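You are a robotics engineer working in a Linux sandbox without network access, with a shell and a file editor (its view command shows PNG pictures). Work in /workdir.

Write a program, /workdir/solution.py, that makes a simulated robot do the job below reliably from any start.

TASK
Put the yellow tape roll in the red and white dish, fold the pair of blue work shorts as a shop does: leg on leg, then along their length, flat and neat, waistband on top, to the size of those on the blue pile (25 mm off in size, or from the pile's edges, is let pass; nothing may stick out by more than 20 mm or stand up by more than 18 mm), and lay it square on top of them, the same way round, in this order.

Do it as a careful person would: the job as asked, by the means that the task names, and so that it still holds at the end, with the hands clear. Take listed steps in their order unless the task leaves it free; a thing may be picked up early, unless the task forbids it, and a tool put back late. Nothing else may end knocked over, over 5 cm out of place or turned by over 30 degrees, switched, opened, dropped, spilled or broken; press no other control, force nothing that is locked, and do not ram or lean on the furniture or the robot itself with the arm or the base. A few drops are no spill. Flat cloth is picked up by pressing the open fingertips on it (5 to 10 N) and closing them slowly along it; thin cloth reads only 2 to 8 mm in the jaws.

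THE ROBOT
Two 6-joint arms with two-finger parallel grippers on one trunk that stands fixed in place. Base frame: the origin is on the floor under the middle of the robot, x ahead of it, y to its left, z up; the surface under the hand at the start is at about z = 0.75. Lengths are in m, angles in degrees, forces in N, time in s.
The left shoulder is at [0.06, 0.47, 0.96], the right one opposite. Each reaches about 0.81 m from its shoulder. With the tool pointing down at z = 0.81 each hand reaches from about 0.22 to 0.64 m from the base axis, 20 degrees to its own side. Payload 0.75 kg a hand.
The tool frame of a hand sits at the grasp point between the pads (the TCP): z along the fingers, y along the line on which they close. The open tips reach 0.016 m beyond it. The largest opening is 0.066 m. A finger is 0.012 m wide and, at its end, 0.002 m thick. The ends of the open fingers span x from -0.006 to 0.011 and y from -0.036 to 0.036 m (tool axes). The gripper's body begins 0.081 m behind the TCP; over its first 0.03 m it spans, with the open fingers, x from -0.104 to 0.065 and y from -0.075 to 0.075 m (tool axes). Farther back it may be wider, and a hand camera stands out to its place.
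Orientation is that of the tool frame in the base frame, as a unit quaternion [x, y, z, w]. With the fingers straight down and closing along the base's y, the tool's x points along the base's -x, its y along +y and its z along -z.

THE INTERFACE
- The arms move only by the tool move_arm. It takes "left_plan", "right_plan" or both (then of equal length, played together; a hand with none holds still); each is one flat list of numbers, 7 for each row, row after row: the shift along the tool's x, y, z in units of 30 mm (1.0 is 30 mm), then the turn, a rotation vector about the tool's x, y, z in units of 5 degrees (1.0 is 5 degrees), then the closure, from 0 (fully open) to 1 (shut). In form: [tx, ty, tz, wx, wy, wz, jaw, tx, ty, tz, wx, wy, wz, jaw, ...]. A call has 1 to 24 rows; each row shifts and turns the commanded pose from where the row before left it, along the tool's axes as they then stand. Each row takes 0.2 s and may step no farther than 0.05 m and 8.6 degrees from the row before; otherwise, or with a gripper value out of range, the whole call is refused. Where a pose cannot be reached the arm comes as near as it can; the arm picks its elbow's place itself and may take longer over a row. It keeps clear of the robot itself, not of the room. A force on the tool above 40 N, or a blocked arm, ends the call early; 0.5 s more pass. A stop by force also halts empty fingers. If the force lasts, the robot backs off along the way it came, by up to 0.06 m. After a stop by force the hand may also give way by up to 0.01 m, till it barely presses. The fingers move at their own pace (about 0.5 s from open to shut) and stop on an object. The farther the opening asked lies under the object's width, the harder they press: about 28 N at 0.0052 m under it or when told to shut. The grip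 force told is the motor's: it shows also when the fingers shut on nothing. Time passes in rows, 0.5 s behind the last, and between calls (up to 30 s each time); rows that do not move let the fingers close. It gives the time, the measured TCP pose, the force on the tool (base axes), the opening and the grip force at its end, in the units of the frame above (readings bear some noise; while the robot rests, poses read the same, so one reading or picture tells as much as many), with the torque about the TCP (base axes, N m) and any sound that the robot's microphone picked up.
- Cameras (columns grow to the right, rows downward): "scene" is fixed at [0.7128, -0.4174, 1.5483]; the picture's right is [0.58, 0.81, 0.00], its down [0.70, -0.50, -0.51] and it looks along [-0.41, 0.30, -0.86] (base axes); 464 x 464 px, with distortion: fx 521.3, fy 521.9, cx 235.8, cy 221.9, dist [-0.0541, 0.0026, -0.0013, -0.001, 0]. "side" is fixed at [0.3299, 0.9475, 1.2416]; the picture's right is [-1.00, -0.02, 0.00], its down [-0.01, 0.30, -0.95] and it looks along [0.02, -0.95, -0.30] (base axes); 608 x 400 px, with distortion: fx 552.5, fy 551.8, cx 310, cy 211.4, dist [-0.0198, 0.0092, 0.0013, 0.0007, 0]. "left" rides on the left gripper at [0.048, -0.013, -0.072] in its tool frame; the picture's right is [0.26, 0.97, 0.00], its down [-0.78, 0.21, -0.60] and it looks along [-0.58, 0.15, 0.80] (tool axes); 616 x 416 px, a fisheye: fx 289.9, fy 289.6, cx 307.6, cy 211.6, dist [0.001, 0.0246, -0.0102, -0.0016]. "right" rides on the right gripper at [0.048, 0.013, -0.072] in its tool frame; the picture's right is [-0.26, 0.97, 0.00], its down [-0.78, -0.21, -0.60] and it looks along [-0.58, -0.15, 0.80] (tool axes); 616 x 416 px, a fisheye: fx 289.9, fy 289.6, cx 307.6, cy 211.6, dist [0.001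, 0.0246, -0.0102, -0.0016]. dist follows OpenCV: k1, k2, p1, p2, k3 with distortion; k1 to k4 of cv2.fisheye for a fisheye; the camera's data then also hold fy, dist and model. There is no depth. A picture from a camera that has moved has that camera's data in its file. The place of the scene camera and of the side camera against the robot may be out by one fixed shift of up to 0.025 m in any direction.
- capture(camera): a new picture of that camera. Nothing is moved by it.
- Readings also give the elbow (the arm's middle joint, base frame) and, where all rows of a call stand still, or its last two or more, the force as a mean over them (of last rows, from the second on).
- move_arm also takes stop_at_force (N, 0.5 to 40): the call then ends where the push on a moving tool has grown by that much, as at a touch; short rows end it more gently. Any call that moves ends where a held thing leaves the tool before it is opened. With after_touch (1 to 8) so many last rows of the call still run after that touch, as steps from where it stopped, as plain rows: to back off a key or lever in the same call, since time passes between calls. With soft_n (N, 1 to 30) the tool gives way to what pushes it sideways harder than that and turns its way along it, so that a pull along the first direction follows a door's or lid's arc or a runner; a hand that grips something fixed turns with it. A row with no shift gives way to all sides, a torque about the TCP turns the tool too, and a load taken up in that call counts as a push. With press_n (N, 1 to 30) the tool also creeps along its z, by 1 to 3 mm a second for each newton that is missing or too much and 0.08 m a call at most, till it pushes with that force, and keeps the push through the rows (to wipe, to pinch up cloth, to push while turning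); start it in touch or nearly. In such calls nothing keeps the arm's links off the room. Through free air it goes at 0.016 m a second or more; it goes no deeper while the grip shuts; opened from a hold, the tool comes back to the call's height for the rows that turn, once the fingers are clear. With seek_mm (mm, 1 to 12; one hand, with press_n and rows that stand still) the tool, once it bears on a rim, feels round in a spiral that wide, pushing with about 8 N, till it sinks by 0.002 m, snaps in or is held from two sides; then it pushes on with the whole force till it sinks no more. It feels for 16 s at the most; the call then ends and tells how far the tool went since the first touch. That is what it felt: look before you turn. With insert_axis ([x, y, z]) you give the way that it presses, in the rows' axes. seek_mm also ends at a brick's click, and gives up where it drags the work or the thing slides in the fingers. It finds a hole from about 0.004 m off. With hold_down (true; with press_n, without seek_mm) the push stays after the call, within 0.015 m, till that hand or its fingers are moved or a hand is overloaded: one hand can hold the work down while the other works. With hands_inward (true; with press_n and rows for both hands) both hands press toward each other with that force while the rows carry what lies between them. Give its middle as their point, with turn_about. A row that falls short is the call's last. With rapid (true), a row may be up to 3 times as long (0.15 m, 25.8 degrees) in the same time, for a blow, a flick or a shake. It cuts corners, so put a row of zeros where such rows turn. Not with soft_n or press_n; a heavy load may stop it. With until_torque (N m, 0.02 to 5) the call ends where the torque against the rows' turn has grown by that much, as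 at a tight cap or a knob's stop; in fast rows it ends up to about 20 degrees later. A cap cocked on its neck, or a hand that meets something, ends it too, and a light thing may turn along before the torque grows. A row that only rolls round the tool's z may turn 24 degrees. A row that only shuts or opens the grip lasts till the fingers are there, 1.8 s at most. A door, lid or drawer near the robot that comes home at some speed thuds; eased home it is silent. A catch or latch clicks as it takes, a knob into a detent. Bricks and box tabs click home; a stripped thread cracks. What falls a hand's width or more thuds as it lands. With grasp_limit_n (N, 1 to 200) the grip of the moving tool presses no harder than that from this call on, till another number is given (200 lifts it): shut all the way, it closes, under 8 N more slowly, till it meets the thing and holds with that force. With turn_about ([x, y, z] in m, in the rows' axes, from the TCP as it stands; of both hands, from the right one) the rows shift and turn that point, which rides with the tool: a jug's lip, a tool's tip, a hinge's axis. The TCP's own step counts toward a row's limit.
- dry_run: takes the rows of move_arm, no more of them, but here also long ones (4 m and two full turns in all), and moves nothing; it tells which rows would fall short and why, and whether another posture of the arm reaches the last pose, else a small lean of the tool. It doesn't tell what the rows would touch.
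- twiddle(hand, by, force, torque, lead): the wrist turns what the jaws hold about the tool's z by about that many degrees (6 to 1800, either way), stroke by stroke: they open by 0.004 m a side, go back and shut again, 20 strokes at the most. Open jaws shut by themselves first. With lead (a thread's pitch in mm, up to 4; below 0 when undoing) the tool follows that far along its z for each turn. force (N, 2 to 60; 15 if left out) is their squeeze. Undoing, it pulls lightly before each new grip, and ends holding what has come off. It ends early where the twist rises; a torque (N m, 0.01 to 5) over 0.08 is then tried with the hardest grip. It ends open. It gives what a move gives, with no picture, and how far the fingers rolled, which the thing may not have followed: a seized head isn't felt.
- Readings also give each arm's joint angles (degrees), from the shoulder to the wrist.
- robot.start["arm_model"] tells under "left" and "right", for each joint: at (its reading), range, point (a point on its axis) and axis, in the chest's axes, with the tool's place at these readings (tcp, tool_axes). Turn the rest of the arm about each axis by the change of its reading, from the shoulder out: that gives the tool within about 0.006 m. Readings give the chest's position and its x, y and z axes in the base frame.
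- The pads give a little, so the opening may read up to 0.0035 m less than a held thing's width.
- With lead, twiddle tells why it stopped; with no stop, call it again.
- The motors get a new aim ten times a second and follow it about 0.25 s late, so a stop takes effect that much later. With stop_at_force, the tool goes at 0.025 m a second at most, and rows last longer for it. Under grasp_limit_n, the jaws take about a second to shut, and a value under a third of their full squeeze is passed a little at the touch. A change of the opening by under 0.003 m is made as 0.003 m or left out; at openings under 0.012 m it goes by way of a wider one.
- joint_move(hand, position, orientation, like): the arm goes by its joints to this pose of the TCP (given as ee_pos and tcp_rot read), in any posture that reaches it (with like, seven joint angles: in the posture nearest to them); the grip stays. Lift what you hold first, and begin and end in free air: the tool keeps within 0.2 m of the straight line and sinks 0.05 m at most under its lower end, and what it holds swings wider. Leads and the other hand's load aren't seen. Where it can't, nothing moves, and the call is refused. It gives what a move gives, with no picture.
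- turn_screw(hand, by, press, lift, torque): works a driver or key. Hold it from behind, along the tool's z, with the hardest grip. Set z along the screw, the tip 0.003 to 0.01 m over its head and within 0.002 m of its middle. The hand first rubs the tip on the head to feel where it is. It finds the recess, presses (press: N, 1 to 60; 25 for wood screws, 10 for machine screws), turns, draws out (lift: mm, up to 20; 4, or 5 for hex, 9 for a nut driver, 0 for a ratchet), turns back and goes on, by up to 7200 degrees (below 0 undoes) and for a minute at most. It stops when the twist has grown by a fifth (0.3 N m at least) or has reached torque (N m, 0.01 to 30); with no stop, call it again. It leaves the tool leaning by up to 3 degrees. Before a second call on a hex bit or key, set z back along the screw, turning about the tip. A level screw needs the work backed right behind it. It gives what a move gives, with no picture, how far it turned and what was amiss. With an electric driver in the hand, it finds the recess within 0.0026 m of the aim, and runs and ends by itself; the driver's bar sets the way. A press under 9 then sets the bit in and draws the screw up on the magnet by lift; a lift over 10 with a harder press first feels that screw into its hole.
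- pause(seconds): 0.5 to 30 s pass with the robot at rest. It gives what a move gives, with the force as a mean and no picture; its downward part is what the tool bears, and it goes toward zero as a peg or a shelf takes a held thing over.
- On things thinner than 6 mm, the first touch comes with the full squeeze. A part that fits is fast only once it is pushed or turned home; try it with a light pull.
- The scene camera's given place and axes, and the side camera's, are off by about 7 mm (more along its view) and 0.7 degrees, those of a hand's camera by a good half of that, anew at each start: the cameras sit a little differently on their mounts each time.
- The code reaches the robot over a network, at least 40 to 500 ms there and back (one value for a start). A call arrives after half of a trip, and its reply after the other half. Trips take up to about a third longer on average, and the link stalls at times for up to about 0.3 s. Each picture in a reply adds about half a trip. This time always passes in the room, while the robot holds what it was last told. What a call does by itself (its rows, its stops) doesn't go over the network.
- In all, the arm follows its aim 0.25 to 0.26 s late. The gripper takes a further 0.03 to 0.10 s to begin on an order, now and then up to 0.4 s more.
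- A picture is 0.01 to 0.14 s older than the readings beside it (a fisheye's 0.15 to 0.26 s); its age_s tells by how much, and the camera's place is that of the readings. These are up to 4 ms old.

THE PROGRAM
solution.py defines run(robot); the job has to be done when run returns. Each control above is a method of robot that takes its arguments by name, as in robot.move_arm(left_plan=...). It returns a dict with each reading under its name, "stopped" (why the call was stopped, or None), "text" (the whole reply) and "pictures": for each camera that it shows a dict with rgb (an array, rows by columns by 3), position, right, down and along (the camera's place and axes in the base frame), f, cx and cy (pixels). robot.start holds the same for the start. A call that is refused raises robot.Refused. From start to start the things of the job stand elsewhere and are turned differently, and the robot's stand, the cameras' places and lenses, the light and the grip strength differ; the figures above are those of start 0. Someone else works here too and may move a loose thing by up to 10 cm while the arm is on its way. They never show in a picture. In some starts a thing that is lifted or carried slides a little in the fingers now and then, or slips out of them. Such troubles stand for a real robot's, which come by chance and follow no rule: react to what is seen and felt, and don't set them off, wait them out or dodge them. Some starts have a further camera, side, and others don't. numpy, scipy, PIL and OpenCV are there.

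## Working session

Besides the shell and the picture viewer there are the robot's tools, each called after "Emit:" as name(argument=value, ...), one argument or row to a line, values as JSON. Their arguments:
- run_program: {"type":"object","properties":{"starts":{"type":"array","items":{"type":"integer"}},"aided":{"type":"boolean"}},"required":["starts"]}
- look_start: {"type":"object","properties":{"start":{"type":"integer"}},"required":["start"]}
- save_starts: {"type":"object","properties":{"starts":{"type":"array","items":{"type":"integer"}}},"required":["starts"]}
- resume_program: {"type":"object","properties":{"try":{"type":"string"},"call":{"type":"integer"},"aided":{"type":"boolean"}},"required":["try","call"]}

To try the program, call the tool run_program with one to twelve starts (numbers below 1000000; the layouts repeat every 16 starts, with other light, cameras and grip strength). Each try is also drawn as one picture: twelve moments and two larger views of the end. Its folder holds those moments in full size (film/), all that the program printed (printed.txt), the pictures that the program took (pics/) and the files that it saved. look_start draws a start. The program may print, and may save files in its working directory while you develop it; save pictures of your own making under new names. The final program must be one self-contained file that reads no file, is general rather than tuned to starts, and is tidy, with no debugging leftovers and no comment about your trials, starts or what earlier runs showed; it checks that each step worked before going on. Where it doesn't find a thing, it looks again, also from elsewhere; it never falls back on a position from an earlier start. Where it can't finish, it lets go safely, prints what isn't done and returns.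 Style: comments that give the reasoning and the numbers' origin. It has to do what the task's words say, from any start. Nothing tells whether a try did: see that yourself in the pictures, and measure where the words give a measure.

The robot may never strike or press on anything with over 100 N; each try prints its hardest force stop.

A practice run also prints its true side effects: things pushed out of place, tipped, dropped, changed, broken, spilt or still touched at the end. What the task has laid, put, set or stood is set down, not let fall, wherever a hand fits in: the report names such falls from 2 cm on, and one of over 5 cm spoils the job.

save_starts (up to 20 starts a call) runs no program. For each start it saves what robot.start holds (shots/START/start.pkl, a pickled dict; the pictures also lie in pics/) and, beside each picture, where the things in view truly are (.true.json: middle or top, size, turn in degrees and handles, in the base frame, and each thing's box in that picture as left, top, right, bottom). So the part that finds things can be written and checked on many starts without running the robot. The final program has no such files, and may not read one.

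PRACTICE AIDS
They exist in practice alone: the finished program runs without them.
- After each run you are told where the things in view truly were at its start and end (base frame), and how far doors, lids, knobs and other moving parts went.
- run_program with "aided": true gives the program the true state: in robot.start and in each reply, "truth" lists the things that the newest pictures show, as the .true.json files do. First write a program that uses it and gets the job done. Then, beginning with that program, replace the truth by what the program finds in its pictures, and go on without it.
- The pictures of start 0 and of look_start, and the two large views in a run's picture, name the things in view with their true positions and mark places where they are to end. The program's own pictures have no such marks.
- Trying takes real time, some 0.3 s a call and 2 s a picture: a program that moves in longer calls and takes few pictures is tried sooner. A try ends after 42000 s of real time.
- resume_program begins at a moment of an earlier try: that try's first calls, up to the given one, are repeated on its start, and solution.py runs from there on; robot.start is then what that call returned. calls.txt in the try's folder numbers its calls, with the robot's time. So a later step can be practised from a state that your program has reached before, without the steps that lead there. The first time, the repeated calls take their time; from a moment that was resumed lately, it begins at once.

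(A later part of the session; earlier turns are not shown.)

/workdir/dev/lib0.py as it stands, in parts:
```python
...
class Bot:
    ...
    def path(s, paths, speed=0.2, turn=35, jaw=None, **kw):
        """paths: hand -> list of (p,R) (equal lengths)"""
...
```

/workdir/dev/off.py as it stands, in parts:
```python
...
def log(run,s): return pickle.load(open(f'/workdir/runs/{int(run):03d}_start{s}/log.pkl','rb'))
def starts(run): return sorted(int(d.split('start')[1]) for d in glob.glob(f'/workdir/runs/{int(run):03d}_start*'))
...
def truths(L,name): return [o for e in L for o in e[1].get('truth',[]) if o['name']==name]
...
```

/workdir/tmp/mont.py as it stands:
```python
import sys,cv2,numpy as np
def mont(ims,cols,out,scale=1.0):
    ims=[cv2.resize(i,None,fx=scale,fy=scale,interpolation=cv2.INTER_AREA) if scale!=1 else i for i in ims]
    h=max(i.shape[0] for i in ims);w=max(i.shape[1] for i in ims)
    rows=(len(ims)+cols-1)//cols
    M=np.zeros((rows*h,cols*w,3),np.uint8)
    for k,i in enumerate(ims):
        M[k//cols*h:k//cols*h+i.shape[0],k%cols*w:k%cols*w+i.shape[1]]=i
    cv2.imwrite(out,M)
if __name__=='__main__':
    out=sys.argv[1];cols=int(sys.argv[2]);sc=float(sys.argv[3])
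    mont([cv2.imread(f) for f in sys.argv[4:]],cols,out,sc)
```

Emit:
run_program(
  starts=[67,68,69,70,71,72,74,75,76,77,78,81],
  aided=true,
)

```text
start 67: the program ran to its end; ended at 194 s after 146 calls; force stops 0; side effects: none; picture: runs/027_start67/film.png
truly, at the start (base frame, m): yellow tape roll middle [0.534, -0.314, 0.759], turned -88.0 degrees; pocket dish top [0.308, -0.374, 0.758], turned -96.0 degrees; pair of blue work shorts middle [0.461, 0.02, 0.753], its own corners (two of the hem, then the upper outer ends) [[0.223, 0.337, 0.756], [0.223, -0.297, 0.756], [0.703, -0.178, 0.757], [0.702, 0.215, 0.761]], the middle of its top edge [0.703, 0.02, 0.752], 100% lying open; red and white dish middle [0.308, -0.374, 0.767], turned -96.0 degrees
truly, at the end (base frame, m): yellow tape roll middle [0.301, -0.373, 0.767], turned -88.0 degrees; pocket dish top [0.308, -0.374, 0.758], turned -96.0 degrees; pair of blue work shorts middle [0.383, 0.535, 0.79], its own corners (two of the hem, then the upper outer ends) [[0.445, 0.371, 0.787], [0.47, 0.375, 0.786], [0.547, 0.477, 0.782], [0.53, 0.498, 0.803]], the middle of its top edge [0.526, 0.675, 0.786], 32% lying open; folded pair of blue work shorts middle [0.395, 0.513, 0.774], turned -87.0 degrees; folded pair of blue work shorts middle [0.39, 0.506, 0.758], turned -90.0 degrees; red and white dish middle [0.308, -0.374, 0.767], turned -96.0 degrees
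The tape roll is in the dish and the shorts lie folded on the pile.

start 68: the program ran to its end; ended at 198 s after 143 calls; force stops 0; side effects: none; picture: runs/027_start68/film.png
truly, at the start (base frame, m): yellow tape roll middle [0.529, -0.353, 0.759], turned -111.0 degrees; pocket dish top [0.298, -0.395, 0.758], turned -80.0 degrees; pair of blue work shorts middle [0.461, 0.02, 0.753], its own corners (two of the hem, then the upper outer ends) [[0.223, 0.337, 0.756], [0.223, -0.297, 0.756], [0.703, -0.178, 0.757], [0.702, 0.214, 0.761]], the middle of its top edge [0.703, 0.02, 0.752], 100% lying open; red and white dish middle [0.298, -0.395, 0.767], turned -80.0 degrees
truly, at the end (base frame, m): yellow tape roll middle [0.295, -0.393, 0.767], turned -109.0 degrees; pocket dish top [0.298, -0.395, 0.758], turned -80.0 degrees; pair of blue work shorts middle [0.373, 0.545, 0.79], its own corners (two of the hem, then the upper outer ends) [[0.438, 0.361, 0.782], [0.472, 0.384, 0.779], [0.536, 0.514, 0.783], [0.519, 0.512, 0.799]], the middle of its top edge [0.499, 0.704, 0.795], 33% lying open; folded pair of blue work shorts middle [0.385, 0.522, 0.774], turned -88.0 degrees; folded pair of blue work shorts middle [0.381, 0.515, 0.758], turned -91.0 degrees; red and white dish middle [0.298, -0.395, 0.767], turned -80.0 degrees
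The tape roll is in the dish and the shorts lie folded on the pile.

start 69: the program ran to its end; ended at 213 s after 143 calls; force stops 0; side effects: none; picture: runs/027_start69/film.png
truly, at the start (base frame, m): yellow tape roll middle [0.545, -0.309, 0.759], turned -59.0 degrees; pocket dish top [0.271, -0.401, 0.758], turned -105.0 degrees; pair of blue work shorts middle [0.461, 0.02, 0.753], its own corners (two of the hem, then the upper outer ends) [[0.223, 0.337, 0.756], [0.223, -0.297, 0.756], [0.703, -0.178, 0.757], [0.702, 0.215, 0.761]], the middle of its top edge [0.703, 0.02, 0.752], 100% lying open; red and white dish middle [0.271, -0.401, 0.767], turned -105.0 degrees
truly, at the end (base frame, m): yellow tape roll middle [0.265, -0.403, 0.767], turned -55.0 degrees; pocket dish top [0.271, -0.401, 0.758], turned -105.0 degrees; pair of blue work shorts middle [0.348, 0.553, 0.79], its own corners (two of the hem, then the upper outer ends) [[0.428, 0.369, 0.778], [0.458, 0.395, 0.783], [0.51, 0.541, 0.785], [0.501, 0.526, 0.793]], the middle of its top edge [0.465, 0.716, 0.795], 33% lying open; folded pair of blue work shorts middle [0.364, 0.53, 0.774], turned -84.0 degrees; folded pair of blue work shorts middle [0.359, 0.523, 0.758], turned -86.0 degrees
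The tape roll is in the dish and the shorts lie folded on the pile.

start 70: the program ran to its end; ended at 226 s after 142 calls; force stops 0; side effects: none; picture: runs/027_start70/film.png
truly, at the start (base frame, m): yellow tape roll middle [0.515, -0.305, 0.759], turned -96.0 degrees; pocket dish top [0.28, -0.403, 0.758], turned -98.0 degrees; pair of blue work shorts middle [0.461, 0.02, 0.753], its own corners (two of the hem, then the upper outer ends) [[0.223, 0.337, 0.756], [0.223, -0.297, 0.756], [0.703, -0.178, 0.757], [0.702, 0.214, 0.761]], the middle of its top edge [0.703, 0.02, 0.752], 100% lying open; red and white dish middle [0.28, -0.403, 0.767], turned -98.0 degrees
truly, at the end (base frame, m): yellow tape roll middle [0.281, -0.407, 0.767], turned -90.0 degrees; pocket dish top [0.28, -0.403, 0.758], turned -98.0 degrees; pair of blue work shorts middle [0.355, 0.562, 0.79], its own corners (two of the hem, then the upper outer ends) [[0.433, 0.382, 0.777], [0.45, 0.392, 0.792], [0.504, 0.519, 0.785], [0.498, 0.506, 0.798]], the middle of its top edge [0.492, 0.7, 0.794], 31% lying open; folded pair of blue work shorts middle [0.373, 0.54, 0.774], turned -89.0 degrees; folded pair of blue work shorts middle [0.367, 0.533, 0.758], turned -92.0 degrees; red and white dish middle [0.28, -0.403, 0.767], turned -98.0 degrees
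The tape roll is in the dish and the shorts lie folded on the pile.

start 71: the program ran to its end; ended at 183 s after 142 calls; force stops 0; side effects: none; picture: runs/027_start71/film.png
truly, at the start (base frame, m): yellow tape roll middle [0.46, -0.39, 0.759], turned -86.0 degrees; pocket dish top [0.28, -0.411, 0.758], turned -102.0 degrees; pair of blue work shorts middle [0.461, 0.02, 0.753], its own corners (two of the hem, then the upper outer ends) [[0.223, 0.337, 0.756], [0.223, -0.297, 0.756], [0.703, -0.178, 0.757], [0.702, 0.214, 0.761]], the middle of its top edge [0.703, 0.02, 0.752], 100% lying open; red and white dish middle [0.28, -0.411, 0.767], turned -102.0 degrees
truly, at the end (base frame, m): yellow tape roll middle [0.277, -0.414, 0.767], turned -78.0 degrees; pocket dish top [0.28, -0.411, 0.758], turned -102.0 degrees; pair of blue work shorts middle [0.34, 0.574, 0.791], its own corners (two of the hem, then the upper outer ends) [[0.399, 0.399, 0.784], [0.444, 0.424, 0.787], [0.507, 0.537, 0.783], [0.484, 0.522, 0.793]], the middle of its top edge [0.479, 0.717, 0.797], 33% lying open; folded pair of blue work shorts middle [0.353, 0.547, 0.774], turned -89.0 degrees; folded pair of blue work shorts middle [0.347, 0.541, 0.758], turned -92.0 degrees
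The tape roll is in the dish and the shorts lie folded on the pile.

start 72: the program ran to its end; ended at 215 s after 141 calls; force stops 0; side effects: none; picture: runs/027_start72/film.png
truly, at the start (base frame, m): yellow tape roll middle [0.447, -0.381, 0.759], turned -121.0 degrees; pocket dish top [0.267, -0.413, 0.758], turned -102.0 degrees; pair of blue work shorts middle [0.461, 0.02, 0.753], its own corners (two of the hem, then the upper outer ends) [[0.223, 0.337, 0.756], [0.223, -0.297, 0.756], [0.703, -0.178, 0.757], [0.702, 0.215, 0.761]], the middle of its top edge [0.703, 0.02, 0.752], 100% lying open; red and white dish middle [0.267, -0.413, 0.767], turned -102.0 degrees
truly, at the end (base frame, m): yellow tape roll middle [0.266, -0.415, 0.767], turned -117.0 degrees; pocket dish top [0.267, -0.413, 0.758], turned -102.0 degrees; pair of blue work shorts middle [0.406, 0.544, 0.79], its own corners (two of the hem, then the upper outer ends) [[0.442, 0.353, 0.773], [0.487, 0.371, 0.787], [0.566, 0.5, 0.785], [0.564, 0.501, 0.797]], the middle of its top edge [0.555, 0.692, 0.796], 33% lying open; folded pair of blue work shorts middle [0.422, 0.521, 0.774], turned -91.0 degrees; folded pair of blue work shorts middle [0.416, 0.515, 0.758], turned -94.0 degrees
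The tape roll is in the dish and the shorts lie folded on the pile.

start 74: the program ran to its end; ended at 201 s after 144 calls; force stops 0; side effects: none; picture: runs/027_start74/film.png
truly, at the start (base frame, m): yellow tape roll middle [0.472, -0.366, 0.759], turned -118.0 degrees; pocket dish top [0.277, -0.418, 0.758], turned -84.0 degrees; pair of blue work shorts middle [0.461, 0.02, 0.753], its own corners (two of the hem, then the upper outer ends) [[0.223, 0.337, 0.756], [0.223, -0.297, 0.756], [0.703, -0.178, 0.757], [0.702, 0.214, 0.761]], the middle of its top edge [0.703, 0.02, 0.752], 100% lying open; red and white dish middle [0.277, -0.418, 0.767], turned -84.0 degrees
truly, at the end (base frame, m): yellow tape roll middle [0.278, -0.421, 0.767], turned -117.0 degrees; pair of blue work shorts middle [0.447, 0.549, 0.791], its own corners (two of the hem, then the upper outer ends) [[0.512, 0.376, 0.784], [0.548, 0.396, 0.79], [0.605, 0.498, 0.785], [0.587, 0.488, 0.792]], the middle of its top edge [0.593, 0.682, 0.796], 32% lying open; folded pair of blue work shorts middle [0.463, 0.52, 0.774], turned -90.0 degrees; folded pair of blue work shorts middle [0.457, 0.513, 0.758], turned -92.0 degrees
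The tape roll is in the dish and the shorts lie folded on the pile.

start 75: the program ran to its end; ended at 178 s after 142 calls; force stops 0; side effects: none; picture: runs/027_start75/film.png
truly, at the start (base frame, m): yellow tape roll middle [0.499, -0.321, 0.759], turned -73.0 degrees; pocket dish top [0.301, -0.389, 0.758], turned -126.0 degrees; pair of blue work shorts middle [0.461, 0.02, 0.753], its own corners (two of the hem, then the upper outer ends) [[0.223, 0.337, 0.756], [0.223, -0.297, 0.756], [0.703, -0.178, 0.757], [0.702, 0.215, 0.761]], the middle of its top edge [0.703, 0.02, 0.752], 100% lying open; red and white dish middle [0.301, -0.389, 0.767], turned -126.0 degrees
truly, at the end (base frame, m): yellow tape roll middle [0.294, -0.393, 0.767], turned -72.0 degrees; pocket dish top [0.301, -0.389, 0.758], turned -126.0 degrees; pair of blue work shorts middle [0.44, 0.576, 0.79], its own corners (two of the hem, then the upper outer ends) [[0.497, 0.391, 0.783], [0.515, 0.396, 0.787], [0.596, 0.524, 0.788], [0.578, 0.52, 0.799]], the middle of its top edge [0.59, 0.712, 0.791], 32% lying open; folded pair of blue work shorts middle [0.454, 0.536, 0.774], turned -94.0 degrees; folded pair of blue work shorts middle [0.448, 0.53, 0.758], turned -96.0 degrees; red and white dish middle [0.301, -0.389, 0.767], turned -126.0 degrees
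The tape roll is in the dish and the shorts lie folded on the pile.

start 76: the program ran to its end; ended at 212 s after 142 calls; force stops 0; side effects: none; picture: runs/027_start76/film.png
truly, at the start (base frame, m): yellow tape roll middle [0.495, -0.333, 0.759], turned -98.0 degrees; pocket dish top [0.279, -0.415, 0.758], turned -112.0 degrees; pair of blue work shorts middle [0.461, 0.02, 0.753], its own corners (two of the hem, then the upper outer ends) [[0.223, 0.337, 0.756], [0.223, -0.297, 0.756], [0.703, -0.178, 0.757], [0.702, 0.215, 0.761]], the middle of its top edge [0.703, 0.02, 0.752], 100% lying open; red and white dish middle [0.279, -0.415, 0.767], turned -112.0 degrees
truly, at the end (base frame, m): yellow tape roll middle [0.277, -0.417, 0.767], turned -98.0 degrees; pocket dish top [0.279, -0.415, 0.758], turned -112.0 degrees; pair of blue work shorts middle [0.367, 0.535, 0.79], its own corners (two of the hem, then the upper outer ends) [[0.417, 0.357, 0.783], [0.449, 0.365, 0.78], [0.526, 0.478, 0.784], [0.512, 0.487, 0.797]], the middle of its top edge [0.514, 0.675, 0.786], 32% lying open; folded pair of blue work shorts middle [0.376, 0.515, 0.774], turned -90.0 degrees; folded pair of blue work shorts middle [0.371, 0.509, 0.758], turned -93.0 degrees
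The tape roll is in the dish and the shorts lie folded on the pile.

start 77: the program ran to its end; ended at 214 s after 140 calls; force stops 0; side effects: none; picture: runs/027_start77/film.png
truly, at the start (base frame, m): yellow tape roll middle [0.482, -0.406, 0.759], turned -99.0 degrees; pocket dish top [0.315, -0.411, 0.758], turned -88.0 degrees; pair of blue work shorts middle [0.461, 0.02, 0.753], its own corners (two of the hem, then the upper outer ends) [[0.223, 0.337, 0.756], [0.223, -0.297, 0.756], [0.703, -0.178, 0.757], [0.702, 0.214, 0.761]], the middle of its top edge [0.703, 0.02, 0.752], 100% lying open; red and white dish middle [0.315, -0.411, 0.767], turned -88.0 degrees
truly, at the end (base frame, m): yellow tape roll middle [0.313, -0.415, 0.767], turned -89.0 degrees; pocket dish top [0.315, -0.411, 0.758], turned -88.0 degrees; pair of blue work shorts middle [0.361, 0.553, 0.79], its own corners (two of the hem, then the upper outer ends) [[0.415, 0.365, 0.78], [0.464, 0.408, 0.787], [0.516, 0.509, 0.786], [0.504, 0.492, 0.791]], the middle of its top edge [0.509, 0.684, 0.793], 33% lying open; folded pair of blue work shorts middle [0.383, 0.529, 0.774], turned -88.0 degrees; folded pair of blue work shorts middle [0.38, 0.521, 0.758], turned -91.0 degrees; red and white dish middle [0.315, -0.411, 0.767], turned -88.0 degrees
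The tape roll is in the dish and the shorts lie folded on the pile.

start 78: the program ran to its end; ended at 243 s after 173 calls; force stops 0; side effects: none; picture: runs/027_start78/film.png
truly, at the start (base frame, m): yellow tape roll middle [0.553, -0.302, 0.759], turned -74.0 degrees; pocket dish top [0.286, -0.391, 0.758], turned -97.0 degrees; pair of blue work shorts middle [0.461, 0.02, 0.753], its own corners (two of the hem, then the upper outer ends) [[0.223, 0.337, 0.756], [0.223, -0.297, 0.756], [0.703, -0.178, 0.757], [0.702, 0.215, 0.761]], the middle of its top edge [0.703, 0.02, 0.752], 100% lying open; red and white dish middle [0.286, -0.391, 0.767], turned -97.0 degrees
truly, at the end (base frame, m): yellow tape roll middle [0.283, -0.396, 0.767], turned -69.0 degrees; pocket dish top [0.286, -0.391, 0.758], turned -97.0 degrees; pair of blue work shorts middle [0.476, 0.562, 0.791], its own corners (two of the hem, then the upper outer ends) [[0.56, 0.395, 0.783], [0.598, 0.392, 0.78], [0.634, 0.535, 0.783], [0.609, 0.561, 0.823]], the middle of its top edge [0.573, 0.724, 0.778], 32% lying open; folded pair of blue work shorts middle [0.489, 0.53, 0.774], turned -84.0 degrees; folded pair of blue work shorts middle [0.485, 0.524, 0.758], turned -87.0 degrees; red and white dish middle [0.286, -0.391, 0.767], turned -97.0 degrees
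The tape roll is in the dish and the shorts lie folded on the pile.

start 81: the program ran to its end; ended at 38 s after 41 calls; force stops 0; side effects: pocket dish is still touched; pocket tape is still touched; pocket tape does not stay where it was left; pocket dish does not stay where it was left; picture: runs/027_start81/film.png
truly, at the start (base frame, m): yellow tape roll middle [0.492, -0.317, 0.759], turned -62.0 degrees; pocket dish top [0.304, -0.387, 0.758], turned -103.0 degrees; pair of blue work shorts middle [0.461, 0.02, 0.753], its own corners (two of the hem, then the upper outer ends) [[0.223, 0.337, 0.756], [0.223, -0.297, 0.756], [0.703, -0.178, 0.757], [0.702, 0.214, 0.761]], the middle of its top edge [0.703, 0.02, 0.752], 100% lying open; red and white dish middle [0.304, -0.387, 0.767], turned -103.0 degrees
truly, at the end (base frame, m): yellow tape roll middle [0.416, -0.26, 0.967], turned -70.0 degrees; pocket dish top [0.416, -0.252, 0.956], turned -117.0 degrees; pair of blue work shorts middle [0.461, 0.02, 0.753], its own corners (two of the hem, then the upper outer ends) [[0.223, 0.337, 0.756], [0.223, -0.297, 0.756], [0.703, -0.178, 0.757], [0.702, 0.214, 0.761]], the middle of its top edge [0.703, 0.02, 0.752], 100% lying open; red and white dish middle [0.416, -0.251, 0.965], turned -117.0 degrees; folded pair of blue work shorts middle [0.389, 0.516, 0.774], turned -90.0 degrees; folded pair of blue work shorts middle [0.383, 0.51, 0.758], turned -93.0 degrees
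Not done: putting the tape roll in the dish; folding the shorts leg on leg; folding them along their length; laying them square on the pile. Reason: the tape roll is not to be seen.
```

```bash
cd /workdir; cut -c1-170 runs/027_start81/dbg.txt | sed -n '8,60p' | sed 's/corners.*//'; python tmp/tow3.py 27 2>&1 | tail -14;  python tmp/fin.py 27 2>&1 | grep -v "^==" | tail -30
```

```text
  4 cap scene survey:705 
    fit SHORTS guess [0.234 0.022] -2.0 -> [0.234 0.022] -2.0 seen 1.79 scene w=[ 0.4 -0.2 -0.9] dp=[ 3. -0. 10.]
  5 t=6.0(20) put_tape_in_dish:797 move R n=3 p=[ 0.422 -0.414  1.021] d=[-2  3  5] F=[3 1 5] w=0.0659 g=0  
  6 cap right locate:742 
    find yellow tape roll right [ 0.49  -0.324] err [-2. -7.]
  7 cap right locate:742 
    find red and white dish right [ 0.3   -0.388] err [-4. -1.]
  8 t=8.4(29) pick_tape:763 move R n=5 p=[ 0.507 -0.325  0.86 ] d=[-7 -4 -6] F=[-12  -3   1] w=0.0421 g=0  
  9 cap right locate:742 
    find yellow tape roll right [ 0.496 -0.32 ] err [ 4. -3.]
 10 t=9.6(33) pick_tape:763 move R n=1 p=[ 0.517 -0.318  0.815] d=[-3 -1 -1] F=[-12  -5   1] w=0.0421 g=0  
 11 cap right locate:742 
    find yellow tape roll right [ 0.494 -0.322] err [ 2. -5.]
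 12 t=10.7(38) pick_tape:767 move R n=1 p=[ 0.523 -0.316  0.8  ] d=[5 3 2] F=[1 0 3] w=0.0421 g=0  
 13 t=11.6(40) pick_tape:768 settle R n=1 p=[ 0.521 -0.319  0.8  ] d=[3 0 2] F=[ 6  3 -1] w=0.0421 g=0  
 14 t=12.5(42) pick_tape:768 settle R n=1 p=[ 0.518 -0.319  0.798] d=[0 0 0] F=[ 9  4 -2] w=0.0421 g=0  
 15 t=14.8(48) pick_tape:770 move R n=1 p=[ 0.515 -0.32   0.767] d=[-3 -1 -5] F=[5 2 4] w=0.0421 g=0 stop_at_force=15 
 16 t=15.9(51) pick_tape:773 shut R n=1 p=[ 0.515 -0.321  0.766] d=[-3 -2 -6] F=[5 2 6] w=0.0135 g=33  
 17 t=17.1(56) set_tape_down:781 move R n=3 p=[ 0.508 -0.323  0.804] d=[ -7  -2 -10] F=[-3 -1 -6] w=0.0135 g=33  
 18 t=19.2(64) set_tape_down:785 move R n=7 p=[ 0.329 -0.386  0.819] d=[ 5 -1  5] F=[ 9  3 -4] w=0.0135 g=33  
 19 cap right locate:742 
    find red and white dish right [ 0.302 -0.394] err [-2. -7.]
 20 t=20.8(72) set_tape_down:790 move R n=3 p=[ 0.329 -0.388  0.789] d=[3 3 2] F=[3 2 5] w=0.0132 g=33  
 21 t=22.1(77) set_tape_down:791 move R n=1 p=[ 0.327 -0.39   0.774] d=[1 1 2] F=[ 0  1 10] w=0.0132 g=33 stop_at_force=10 
 22 t=23.2(81) set_tape_down:792 grip R n=1 p=[ 0.328 -0.391  0.774] d=[2 0 2] F=[ 1  3 16] w=0.0254 g=0  
 23 t=25.1(91) put_tape_in_dish:803 move R n=6 p=[ 0.356 -0.418  0.969] d=[-8 -3 -7] F=[ 0  1 -9] w=0.0262 g=0  
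 24 cap right locate:742 
    find red and white dish right None 
 25 cap scene locate:744 
    find red and white dish scene None 
 26 t=26.6(99) locate:748 move R n=2 p=[ 0.326 -0.425  0.993] d=[2 0 7] F=[8 2 1] w=0.0262 g=0  
 27 cap right locate:749 
    find red and white dish right None 
 28 t=28.3(106) locate:748 move R n=3 p=[ 0.293 -0.484  0.986] d=[-1  1  0] F=[9 0 1] w=0.0262 g=0  
 29 cap right locate:749 
    find red and white dish right None 
 30 t=30.3(116) locate:748 move R n=5 p=[ 0.401 -0.35   0.978] d=[-3 -5 -8] F=[-9 -4 -5] w=0.0262 g=0  
 31 cap right locate:749 
    find red and white dish right [ 0.336 -0.308] err [-43.  24.]
 32 cap right locate:742 
    find yellow tape roll right None 
 33 cap scene locate:744 
    find yellow tape roll scene None 
 34 t=32.2(128) locate:748 move R n=2 p=[ 0.367 -0.344  0.991] d=[7 1 5] F=[10  4  1] w=0.0262 g=0  
 35 cap right locate:749 
    find yellow tape roll right None 
 36 t=33.8(136) locate:748 move R n=3 p=[ 0.303 -0.401  0.991] d=[3 4 5] F=[8 3 1] w=0.0262 g=0  
 37 cap right locate:749 
    find yellow tape roll right None 
 38 t=36.1(147) locate:748 move R n=6 p=[ 0.438 -0.269  0.977] d=[-2 -4 -9] F=[-11  -7  -7] w=0.0262 g=0  
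 39 cap right locate:749 
    find yellow tape roll right None 
 40 t=37.3(155) lift:675 move L n=1 p=[0.372 0.565 1.133] d=[-1  2  0] F=[-6 -2 -5] w=0.0659 g=0  
67 pile 0.395 0.512  3 angle -0.9 (-0.1) centre [5, 8] [8, 5] tcp [22, -33] res [[-1,-7],[-6,8],[-5,-3],[7,-10],[6,11]] moved 
68 pile 0.386 0.521  1 angle 7.4 (7.2) centre [4, 12] [6, 12] tcp [15, -36] res [[7,1],[-7,-5],[-4,3],[3,0],[1,1]] moved 
69 pile 0.364 0.530  6 angle 6.8 (4.3) centre [5, 10] [5, 14] tcp [18, -30] res [[9,-3],[-3,-3],[-3,-1],[0,9],[-3,-2]] moved 
70 pile 0.373 0.540  1 angle 2.3 (2.8) centre [-3, 7] [0, 7] tcp [23, -39] res [[7,-8],[-7,11],[-6,-6],[-7,4],[12,0]] moved 
71 pile 0.353 0.547  1 angle 5.0 (5.7) centre [10, 14] [10, 12] tcp [18, -41] res [[7,-4],[-11,-2],[-5,-9],[2,0],[7,14]] moved 
72 pile 0.421 0.521 -1 angle 3.7 (4.4) centre [1, 8] [5, 6] tcp [24, -36] res [[4,0],[-9,-9],[3,5],[3,4],[-1,-1]] moved 
74 pile 0.463 0.519  0 angle 3.0 (4.0) centre [5, 17] [10, 14] tcp [19, -34] res [[-1,-1],[-5,5],[-4,-13],[-4,-6],[14,15]] moved 
75 pile 0.454 0.536 -4 angle 3.7 (3.7) centre [2, 25] [3, 25] tcp [24, -28] res [[4,0],[2,2],[-6,0],[0,3],[-1,-6]] moved 
76 pile 0.376 0.515  0 angle 2.6 (2.0) centre [8, 1] [9, 1] tcp [22, -39] res [[-1,-6],[-1,4],[1,1],[2,-5],[0,6]] moved 
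77 pile 0.385 0.527  2 angle 2.2 (2.2) centre [-1, 11] [0, 10] tcp [18, -40] res [[7,2],[-8,-11],[-1,-15],[-9,1],[11,24]] moved [0, 0, 0, 0, 4, 4, 4]
78 pile 0.489 0.530  6 angle 6.5 (6.3) centre [8, 17] [10, 17] tcp [19, -32] res [[17,7],[5,6],[-23,4],[-6,-3],[8,-15]] moved 
81 -
   ext [[207, -300, 4], [278, -4, 4], [10, -2, 12], [1, -267, 14]] hemL,R [181, -303, 5] [207, -300, 4] waistR,L [289, -202, 0] [273, -181, 21] neck [278, -4, 4]
    releas 21/53, find_s 18/50, placed 36/37, pat 36/36, pat 37/37, pat 21/26
   ext [[221, -299, -3], [259, 19, 13], [-1, -10, 12], [18, -296, 0]] hemL,R [186, -321, 0] [221, -299, -3] waistR,L [290, -172, 1] [273, -173, 17] neck [259, 19, 13]
    releas 20/36, find_s 17/36, placed 21/35, pat 21/31, pat 22/31, pat 22/25, pat 17/25, pat 17/24
   ext [[218, -303, 1], [259, 22, 5], [0, -14, 7], [22, -295, -1]] hemL,R [186, -325, -4] [218, -303, 1] waistR,L [285, -163, 3] [275, -177, 11] neck [259, 16, 13]
    releas 28/39, find_s 26/40, placed 15/40, pat 15/30, pat 16/28, pat 17/27, pat 10/27, pat 11/27
   ext [[213, -308, 10], [261, 6, 5], [3, -11, 7], [-1, -273, 12]] hemL,R [196, -318, -5] [213, -308, 10] waistR,L [270, -182, 3] [263, -195, 16] neck [261, -1, 12]
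    releas 24/35, find_s 23/37, placed 17/38, pat 18/28, pat 18/26, pat 19/26, pat 16/26
   ext [[228, -283, 5], [269, 14, 6], [9, -6, 18], [15, -286, 2]] hemL,R [182, -307, 2] [228, -283, 5] waistR,L [293, -171, 1] [270, -186, 11] neck [268, 9, 15]
    releas 25/32, find_s 22/30, placed 21/36, pat 22/32, pat 23/30, pat 24/31, pat 11/30
   ext [[207, -307, 5], [269, 15, 14], [-2, -6, 16], [3, -296, 4]] hemL,R [162, -326, -9] [207, -307, 5] waistR,L [283, -177, 3] [281, -176, 15] neck [269, 15, 14]
    releas 18/37, find_s 18/33, placed 16/36, pat 17/36, pat 17/25, pat 14/24, pat 15/24
   ext [[224, -282, 8], [270, 8, 5], [-1, 3, 19], [10, -272, 16]] hemL,R [188, -302, 2] [224, -282, 8] waistR,L [281, -180, 3] [263, -190, 10] neck [269, 4, 14]
    releas 18/35, find_s 17/32, placed 12/39, pat 13/39, pat 14/39, pat 14/34, pat 10/34
   ext [[262, 27, 9], [1, 12, 9], [16, -266, 12], [210, -294, 5]] hemL,R [192, -300, 1] [210, -294, 5] waistR,L [281, -161, 6] [264, -166, 17] neck [262, 27, 9]
    releas 19/51, find_s 17/49, placed 16/34, pat 16/34, pat 17/33, pat 17/30
   ext [[212, -308, -2], [277, 2, 4], [4, -16, 8], [16, -288, 0]] hemL,R [180, -316, 1] [212, -308, -2] waistR,L [289, -196, 2] [275, -186, 15] neck [277, 2, 4]
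    releas 19/41, find_s 18/41, placed 20/36, pat 21/27, pat 21/26, pat 14/26, pat 15/24
   ext [[216, -282, 5], [270, 1, 5], [6, 1, 19], [2, -293, 0]] hemL,R [165, -324, -2] [216, -282, 5] waistR,L [271, -183, 4] [259, -200, 9] neck [270, -8, 11]
    releas 18/34, find_s 17/33, placed 10/39, pat 10/39, pat 10/28, pat 9/28
   ext [[233, -307, -2], [240, 30, 6], [11, 5, 23], [31, -277, 10]] hemL,R [195, -300, 1] [233, -307, -2] waistR,L [284, -169, 1] [262, -140, 41] neck [243, 26, -4]
    releas 23/38, find_s 21/38, placed 40/46, pat 41/41, pat 42/42
Traceback (most recent call last):
  File "/workdir/tmp/fin.py", line 14, in <module>
    f=Frame(list(map(float,m[-1][:2])),float(m[-1][2]))
                           ~^^^^
IndexError: list index out of range
```

```bash
cd /workdir; ls runs/027_start81/pics/*.png | tr '\n' ' '
```

```text
runs/027_start81/pics/000_left.png runs/027_start81/pics/000_right.png runs/027_start81/pics/000_scene.png runs/027_start81/pics/000_side.png runs/027_start81/pics/002_left.png runs/027_start81/pics/003_right.png runs/027_start81/pics/004_scene.png runs/027_start81/pics/006_right.png runs/027_start81/pics/007_right.png runs/027_start81/pics/009_right.png runs/027_start81/pics/011_right.png runs/027_start81/pics/021_right.png runs/027_start81/pics/027_right.png runs/027_start81/pics/028_scene.png runs/027_start81/pics/030_right.png runs/027_start81/pics/032_right.png runs/027_start81/pics/034_right.png runs/027_start81/pics/035_right.png runs/027_start81/pics/037_scene.png runs/027_start81/pics/039_right.png runs/027_start81/pics/041_right.png runs/027_start81/pics/044_right.png 
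```

```bash
cd /workdir; python - <<'E'
import cv2,sys
sys.path.insert(0,'tmp')
from mont import mont
d='runs/027_start81/pics/'
ims=[cv2.imread(d+f+'.png') for f in ('011_right','021_right','027_right')]
s=cv2.imread(d+'028_scene.png'); ims.append(cv2.resize(s[0:208,0:308],None,fx=2,fy=2,interpolation=cv2.INTER_CUBIC))
mont(ims,2,'tmp/a.png',1.2)
E
```

```text
(no output)
```

View /workdir/tmp/a.png

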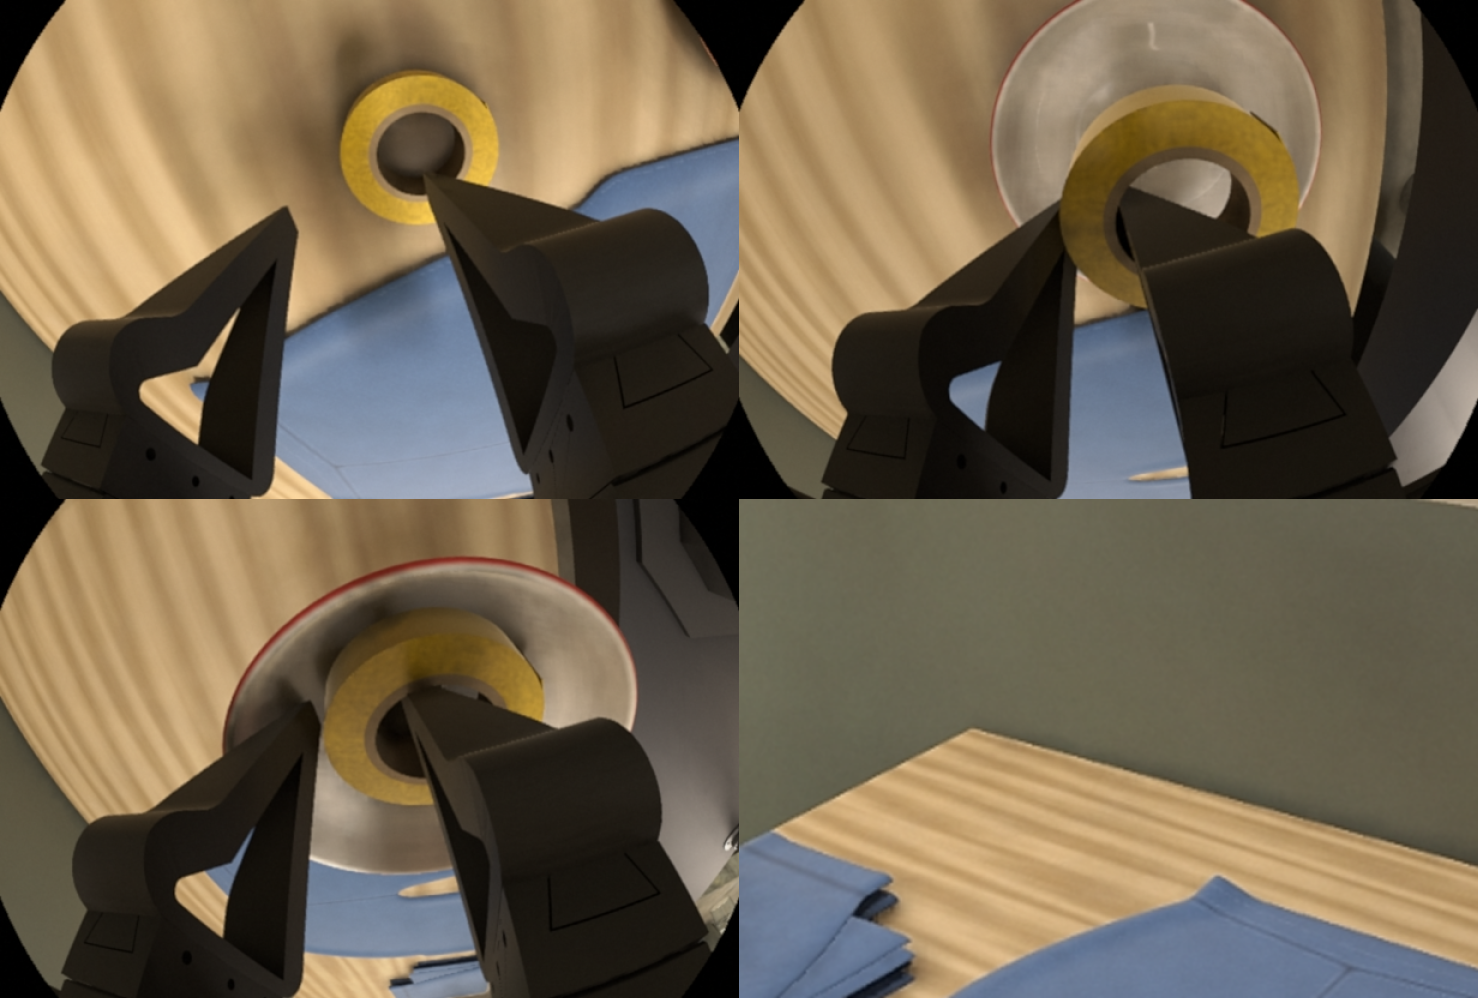

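```bash
cd /workdir; python - <<'E'
import sys; sys.path.insert(0,'dev')
from off import *
out=[]
for run in (19,21,27):
  for s in starts(run):
    L=log(run,s)
    pk=[e[1] for e in L if e[0].startswith('move pick_tape')]; st=[e[1] for e in L if e[0].startswith('move set_tape_down')]
    T=[o['centre'][2] for e in L if e[0].startswith('cap') for o in e[1].get('truth',[]) if o['name']=='yellow tape roll']
    cap=[i for i,e in enumerate(L) if e[0].startswith('cap right locate') and L[i-1][0].startswith('move set_tape')][0]
    t=[o for o in L[cap][1]['truth'] if o['name']=='yellow tape roll'][0]
    tip=L[cap][1]['state']['right_ee_pos'][2]-0.016
    D=[np.array(o['centre']) for o in truths(L,'red and white dish')]
    z=lambda r:round((r['right_ee_pos'][2]-0.016-0.75)*1000)
    out.append('%d: %d>%d over-bottom %d | down %d>%d F%d>%d dish %d'%(s,z(pk[-3]),z(pk[-1]),round((tip-t['centre'][2]+0.0095)*1000),z(st[-2]),z(st[-1]),st[-3]['right_contact_force'][2],st[-1]['right_contact_force'][2],np.linalg.norm(D[-1]-D[0])*1000))
for i in range(0,len(out),2): print('   '.join(out[i:i+2]))
print([o for o in truths(L,'red and white dish')][0],[o for o in truths(L,'pocket dish')][0])
E
```

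```text
44: 32>5 over-bottom 5 | down 13>11 F4>5 dish 0   45: 33>4 over-bottom 6 | down 14>14 F4>0 dish 0
46: 34>3 over-bottom 3 | down 12>12 F5>0 dish 0   47: 32>5 over-bottom 4 | down 13>13 F4>0 dish 0
48: 32>6 over-bottom 6 | down 15>15 F5>0 dish 0   49: 32>7 over-bottom 7 | down 16>15 F4>4 dish 0
50: 32>4 over-bottom 3 | down 12>9 F5>1 dish 0   51: 33>5 over-bottom 3 | down 13>12 F4>4 dish 0
52: 32>4 over-bottom 4 | down 12>10 F4>6 dish 0   53: 31>6 over-bottom 8 | down 15>15 F3>-2 dish 0
54: 33>8 over-bottom 8 | down 15>16 F5>0 dish 0   57: 31>5 over-bottom 5 | down 13>13 F4>0 dish 0
55: 32>4 over-bottom 4 | down 12>12 F4>0 dish 0   56: 31>4 over-bottom 5 | down 12>12 F5>2 dish 0
58: 32>6 over-bottom 5 | down 17>17 F4>0 dish 0   59: 31>6 over-bottom 6 | down 14>14 F3>0 dish 0
60: 32>6 over-bottom 6 | down 15>13 F4>5 dish 0   61: 32>7 over-bottom 7 | down 15>15 F5>-1 dish 0
62: 34>4 over-bottom 6 | down 12>13 F4>0 dish 0   63: 32>6 over-bottom 5 | down 14>12 F4>4 dish 0
64: 31>7 over-bottom 6 | down 14>14 F4>0 dish 0   65: 31>8 over-bottom 7 | down 16>13 F4>3 dish 0
66: 32>4 over-bottom 3 | down 12>12 F4>0 dish 0   73: 31>4 over-bottom 4 | down 12>12 F4>0 dish 0
67: 33>7 over-bottom 6 | down 15>14 F5>3 dish 0   68: 33>4 over-bottom 3 | down 12>11 F4>5 dish 0
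69: 34>6 over-bottom 5 | down 13>12 F4>3 dish 0   70: 32>7 over-bottom 7 | down 15>13 F5>6 dish 0
71: 33>4 over-bottom 3 | down 12>12 F5>0 dish 0   72: 31>5 over-bottom 7 | down 15>15 F4>-1 dish 0
74: 33>6 over-bottom 5 | down 14>14 F5>5 dish 0   75: 33>5 over-bottom 5 | down 13>13 F3>0 dish 0
76: 33>5 over-bottom 4 | down 14>12 F4>4 dish 0   77: 30>5 over-bottom 5 | down 13>11 F4>4 dish 0
78: 35>3 over-bottom 3 | down 12>12 F4>0 dish 0   81: 32>0 over-bottom -1 | down 8>8 F4>16 dish 265
{'name': 'red and white dish', 'centre': [0.304, -0.387, 0.767], 'size': [0.12, 0.117, 0.035], 'yaw': -103.0, 'tilt': 0, 'foot_top_z': [0.75, 0.785]} {'name': 'pocket dish', 'top': [0.304, -0.387, 0.758], 'size': [0.064, 0.064], 'yaw': -103.0}
```

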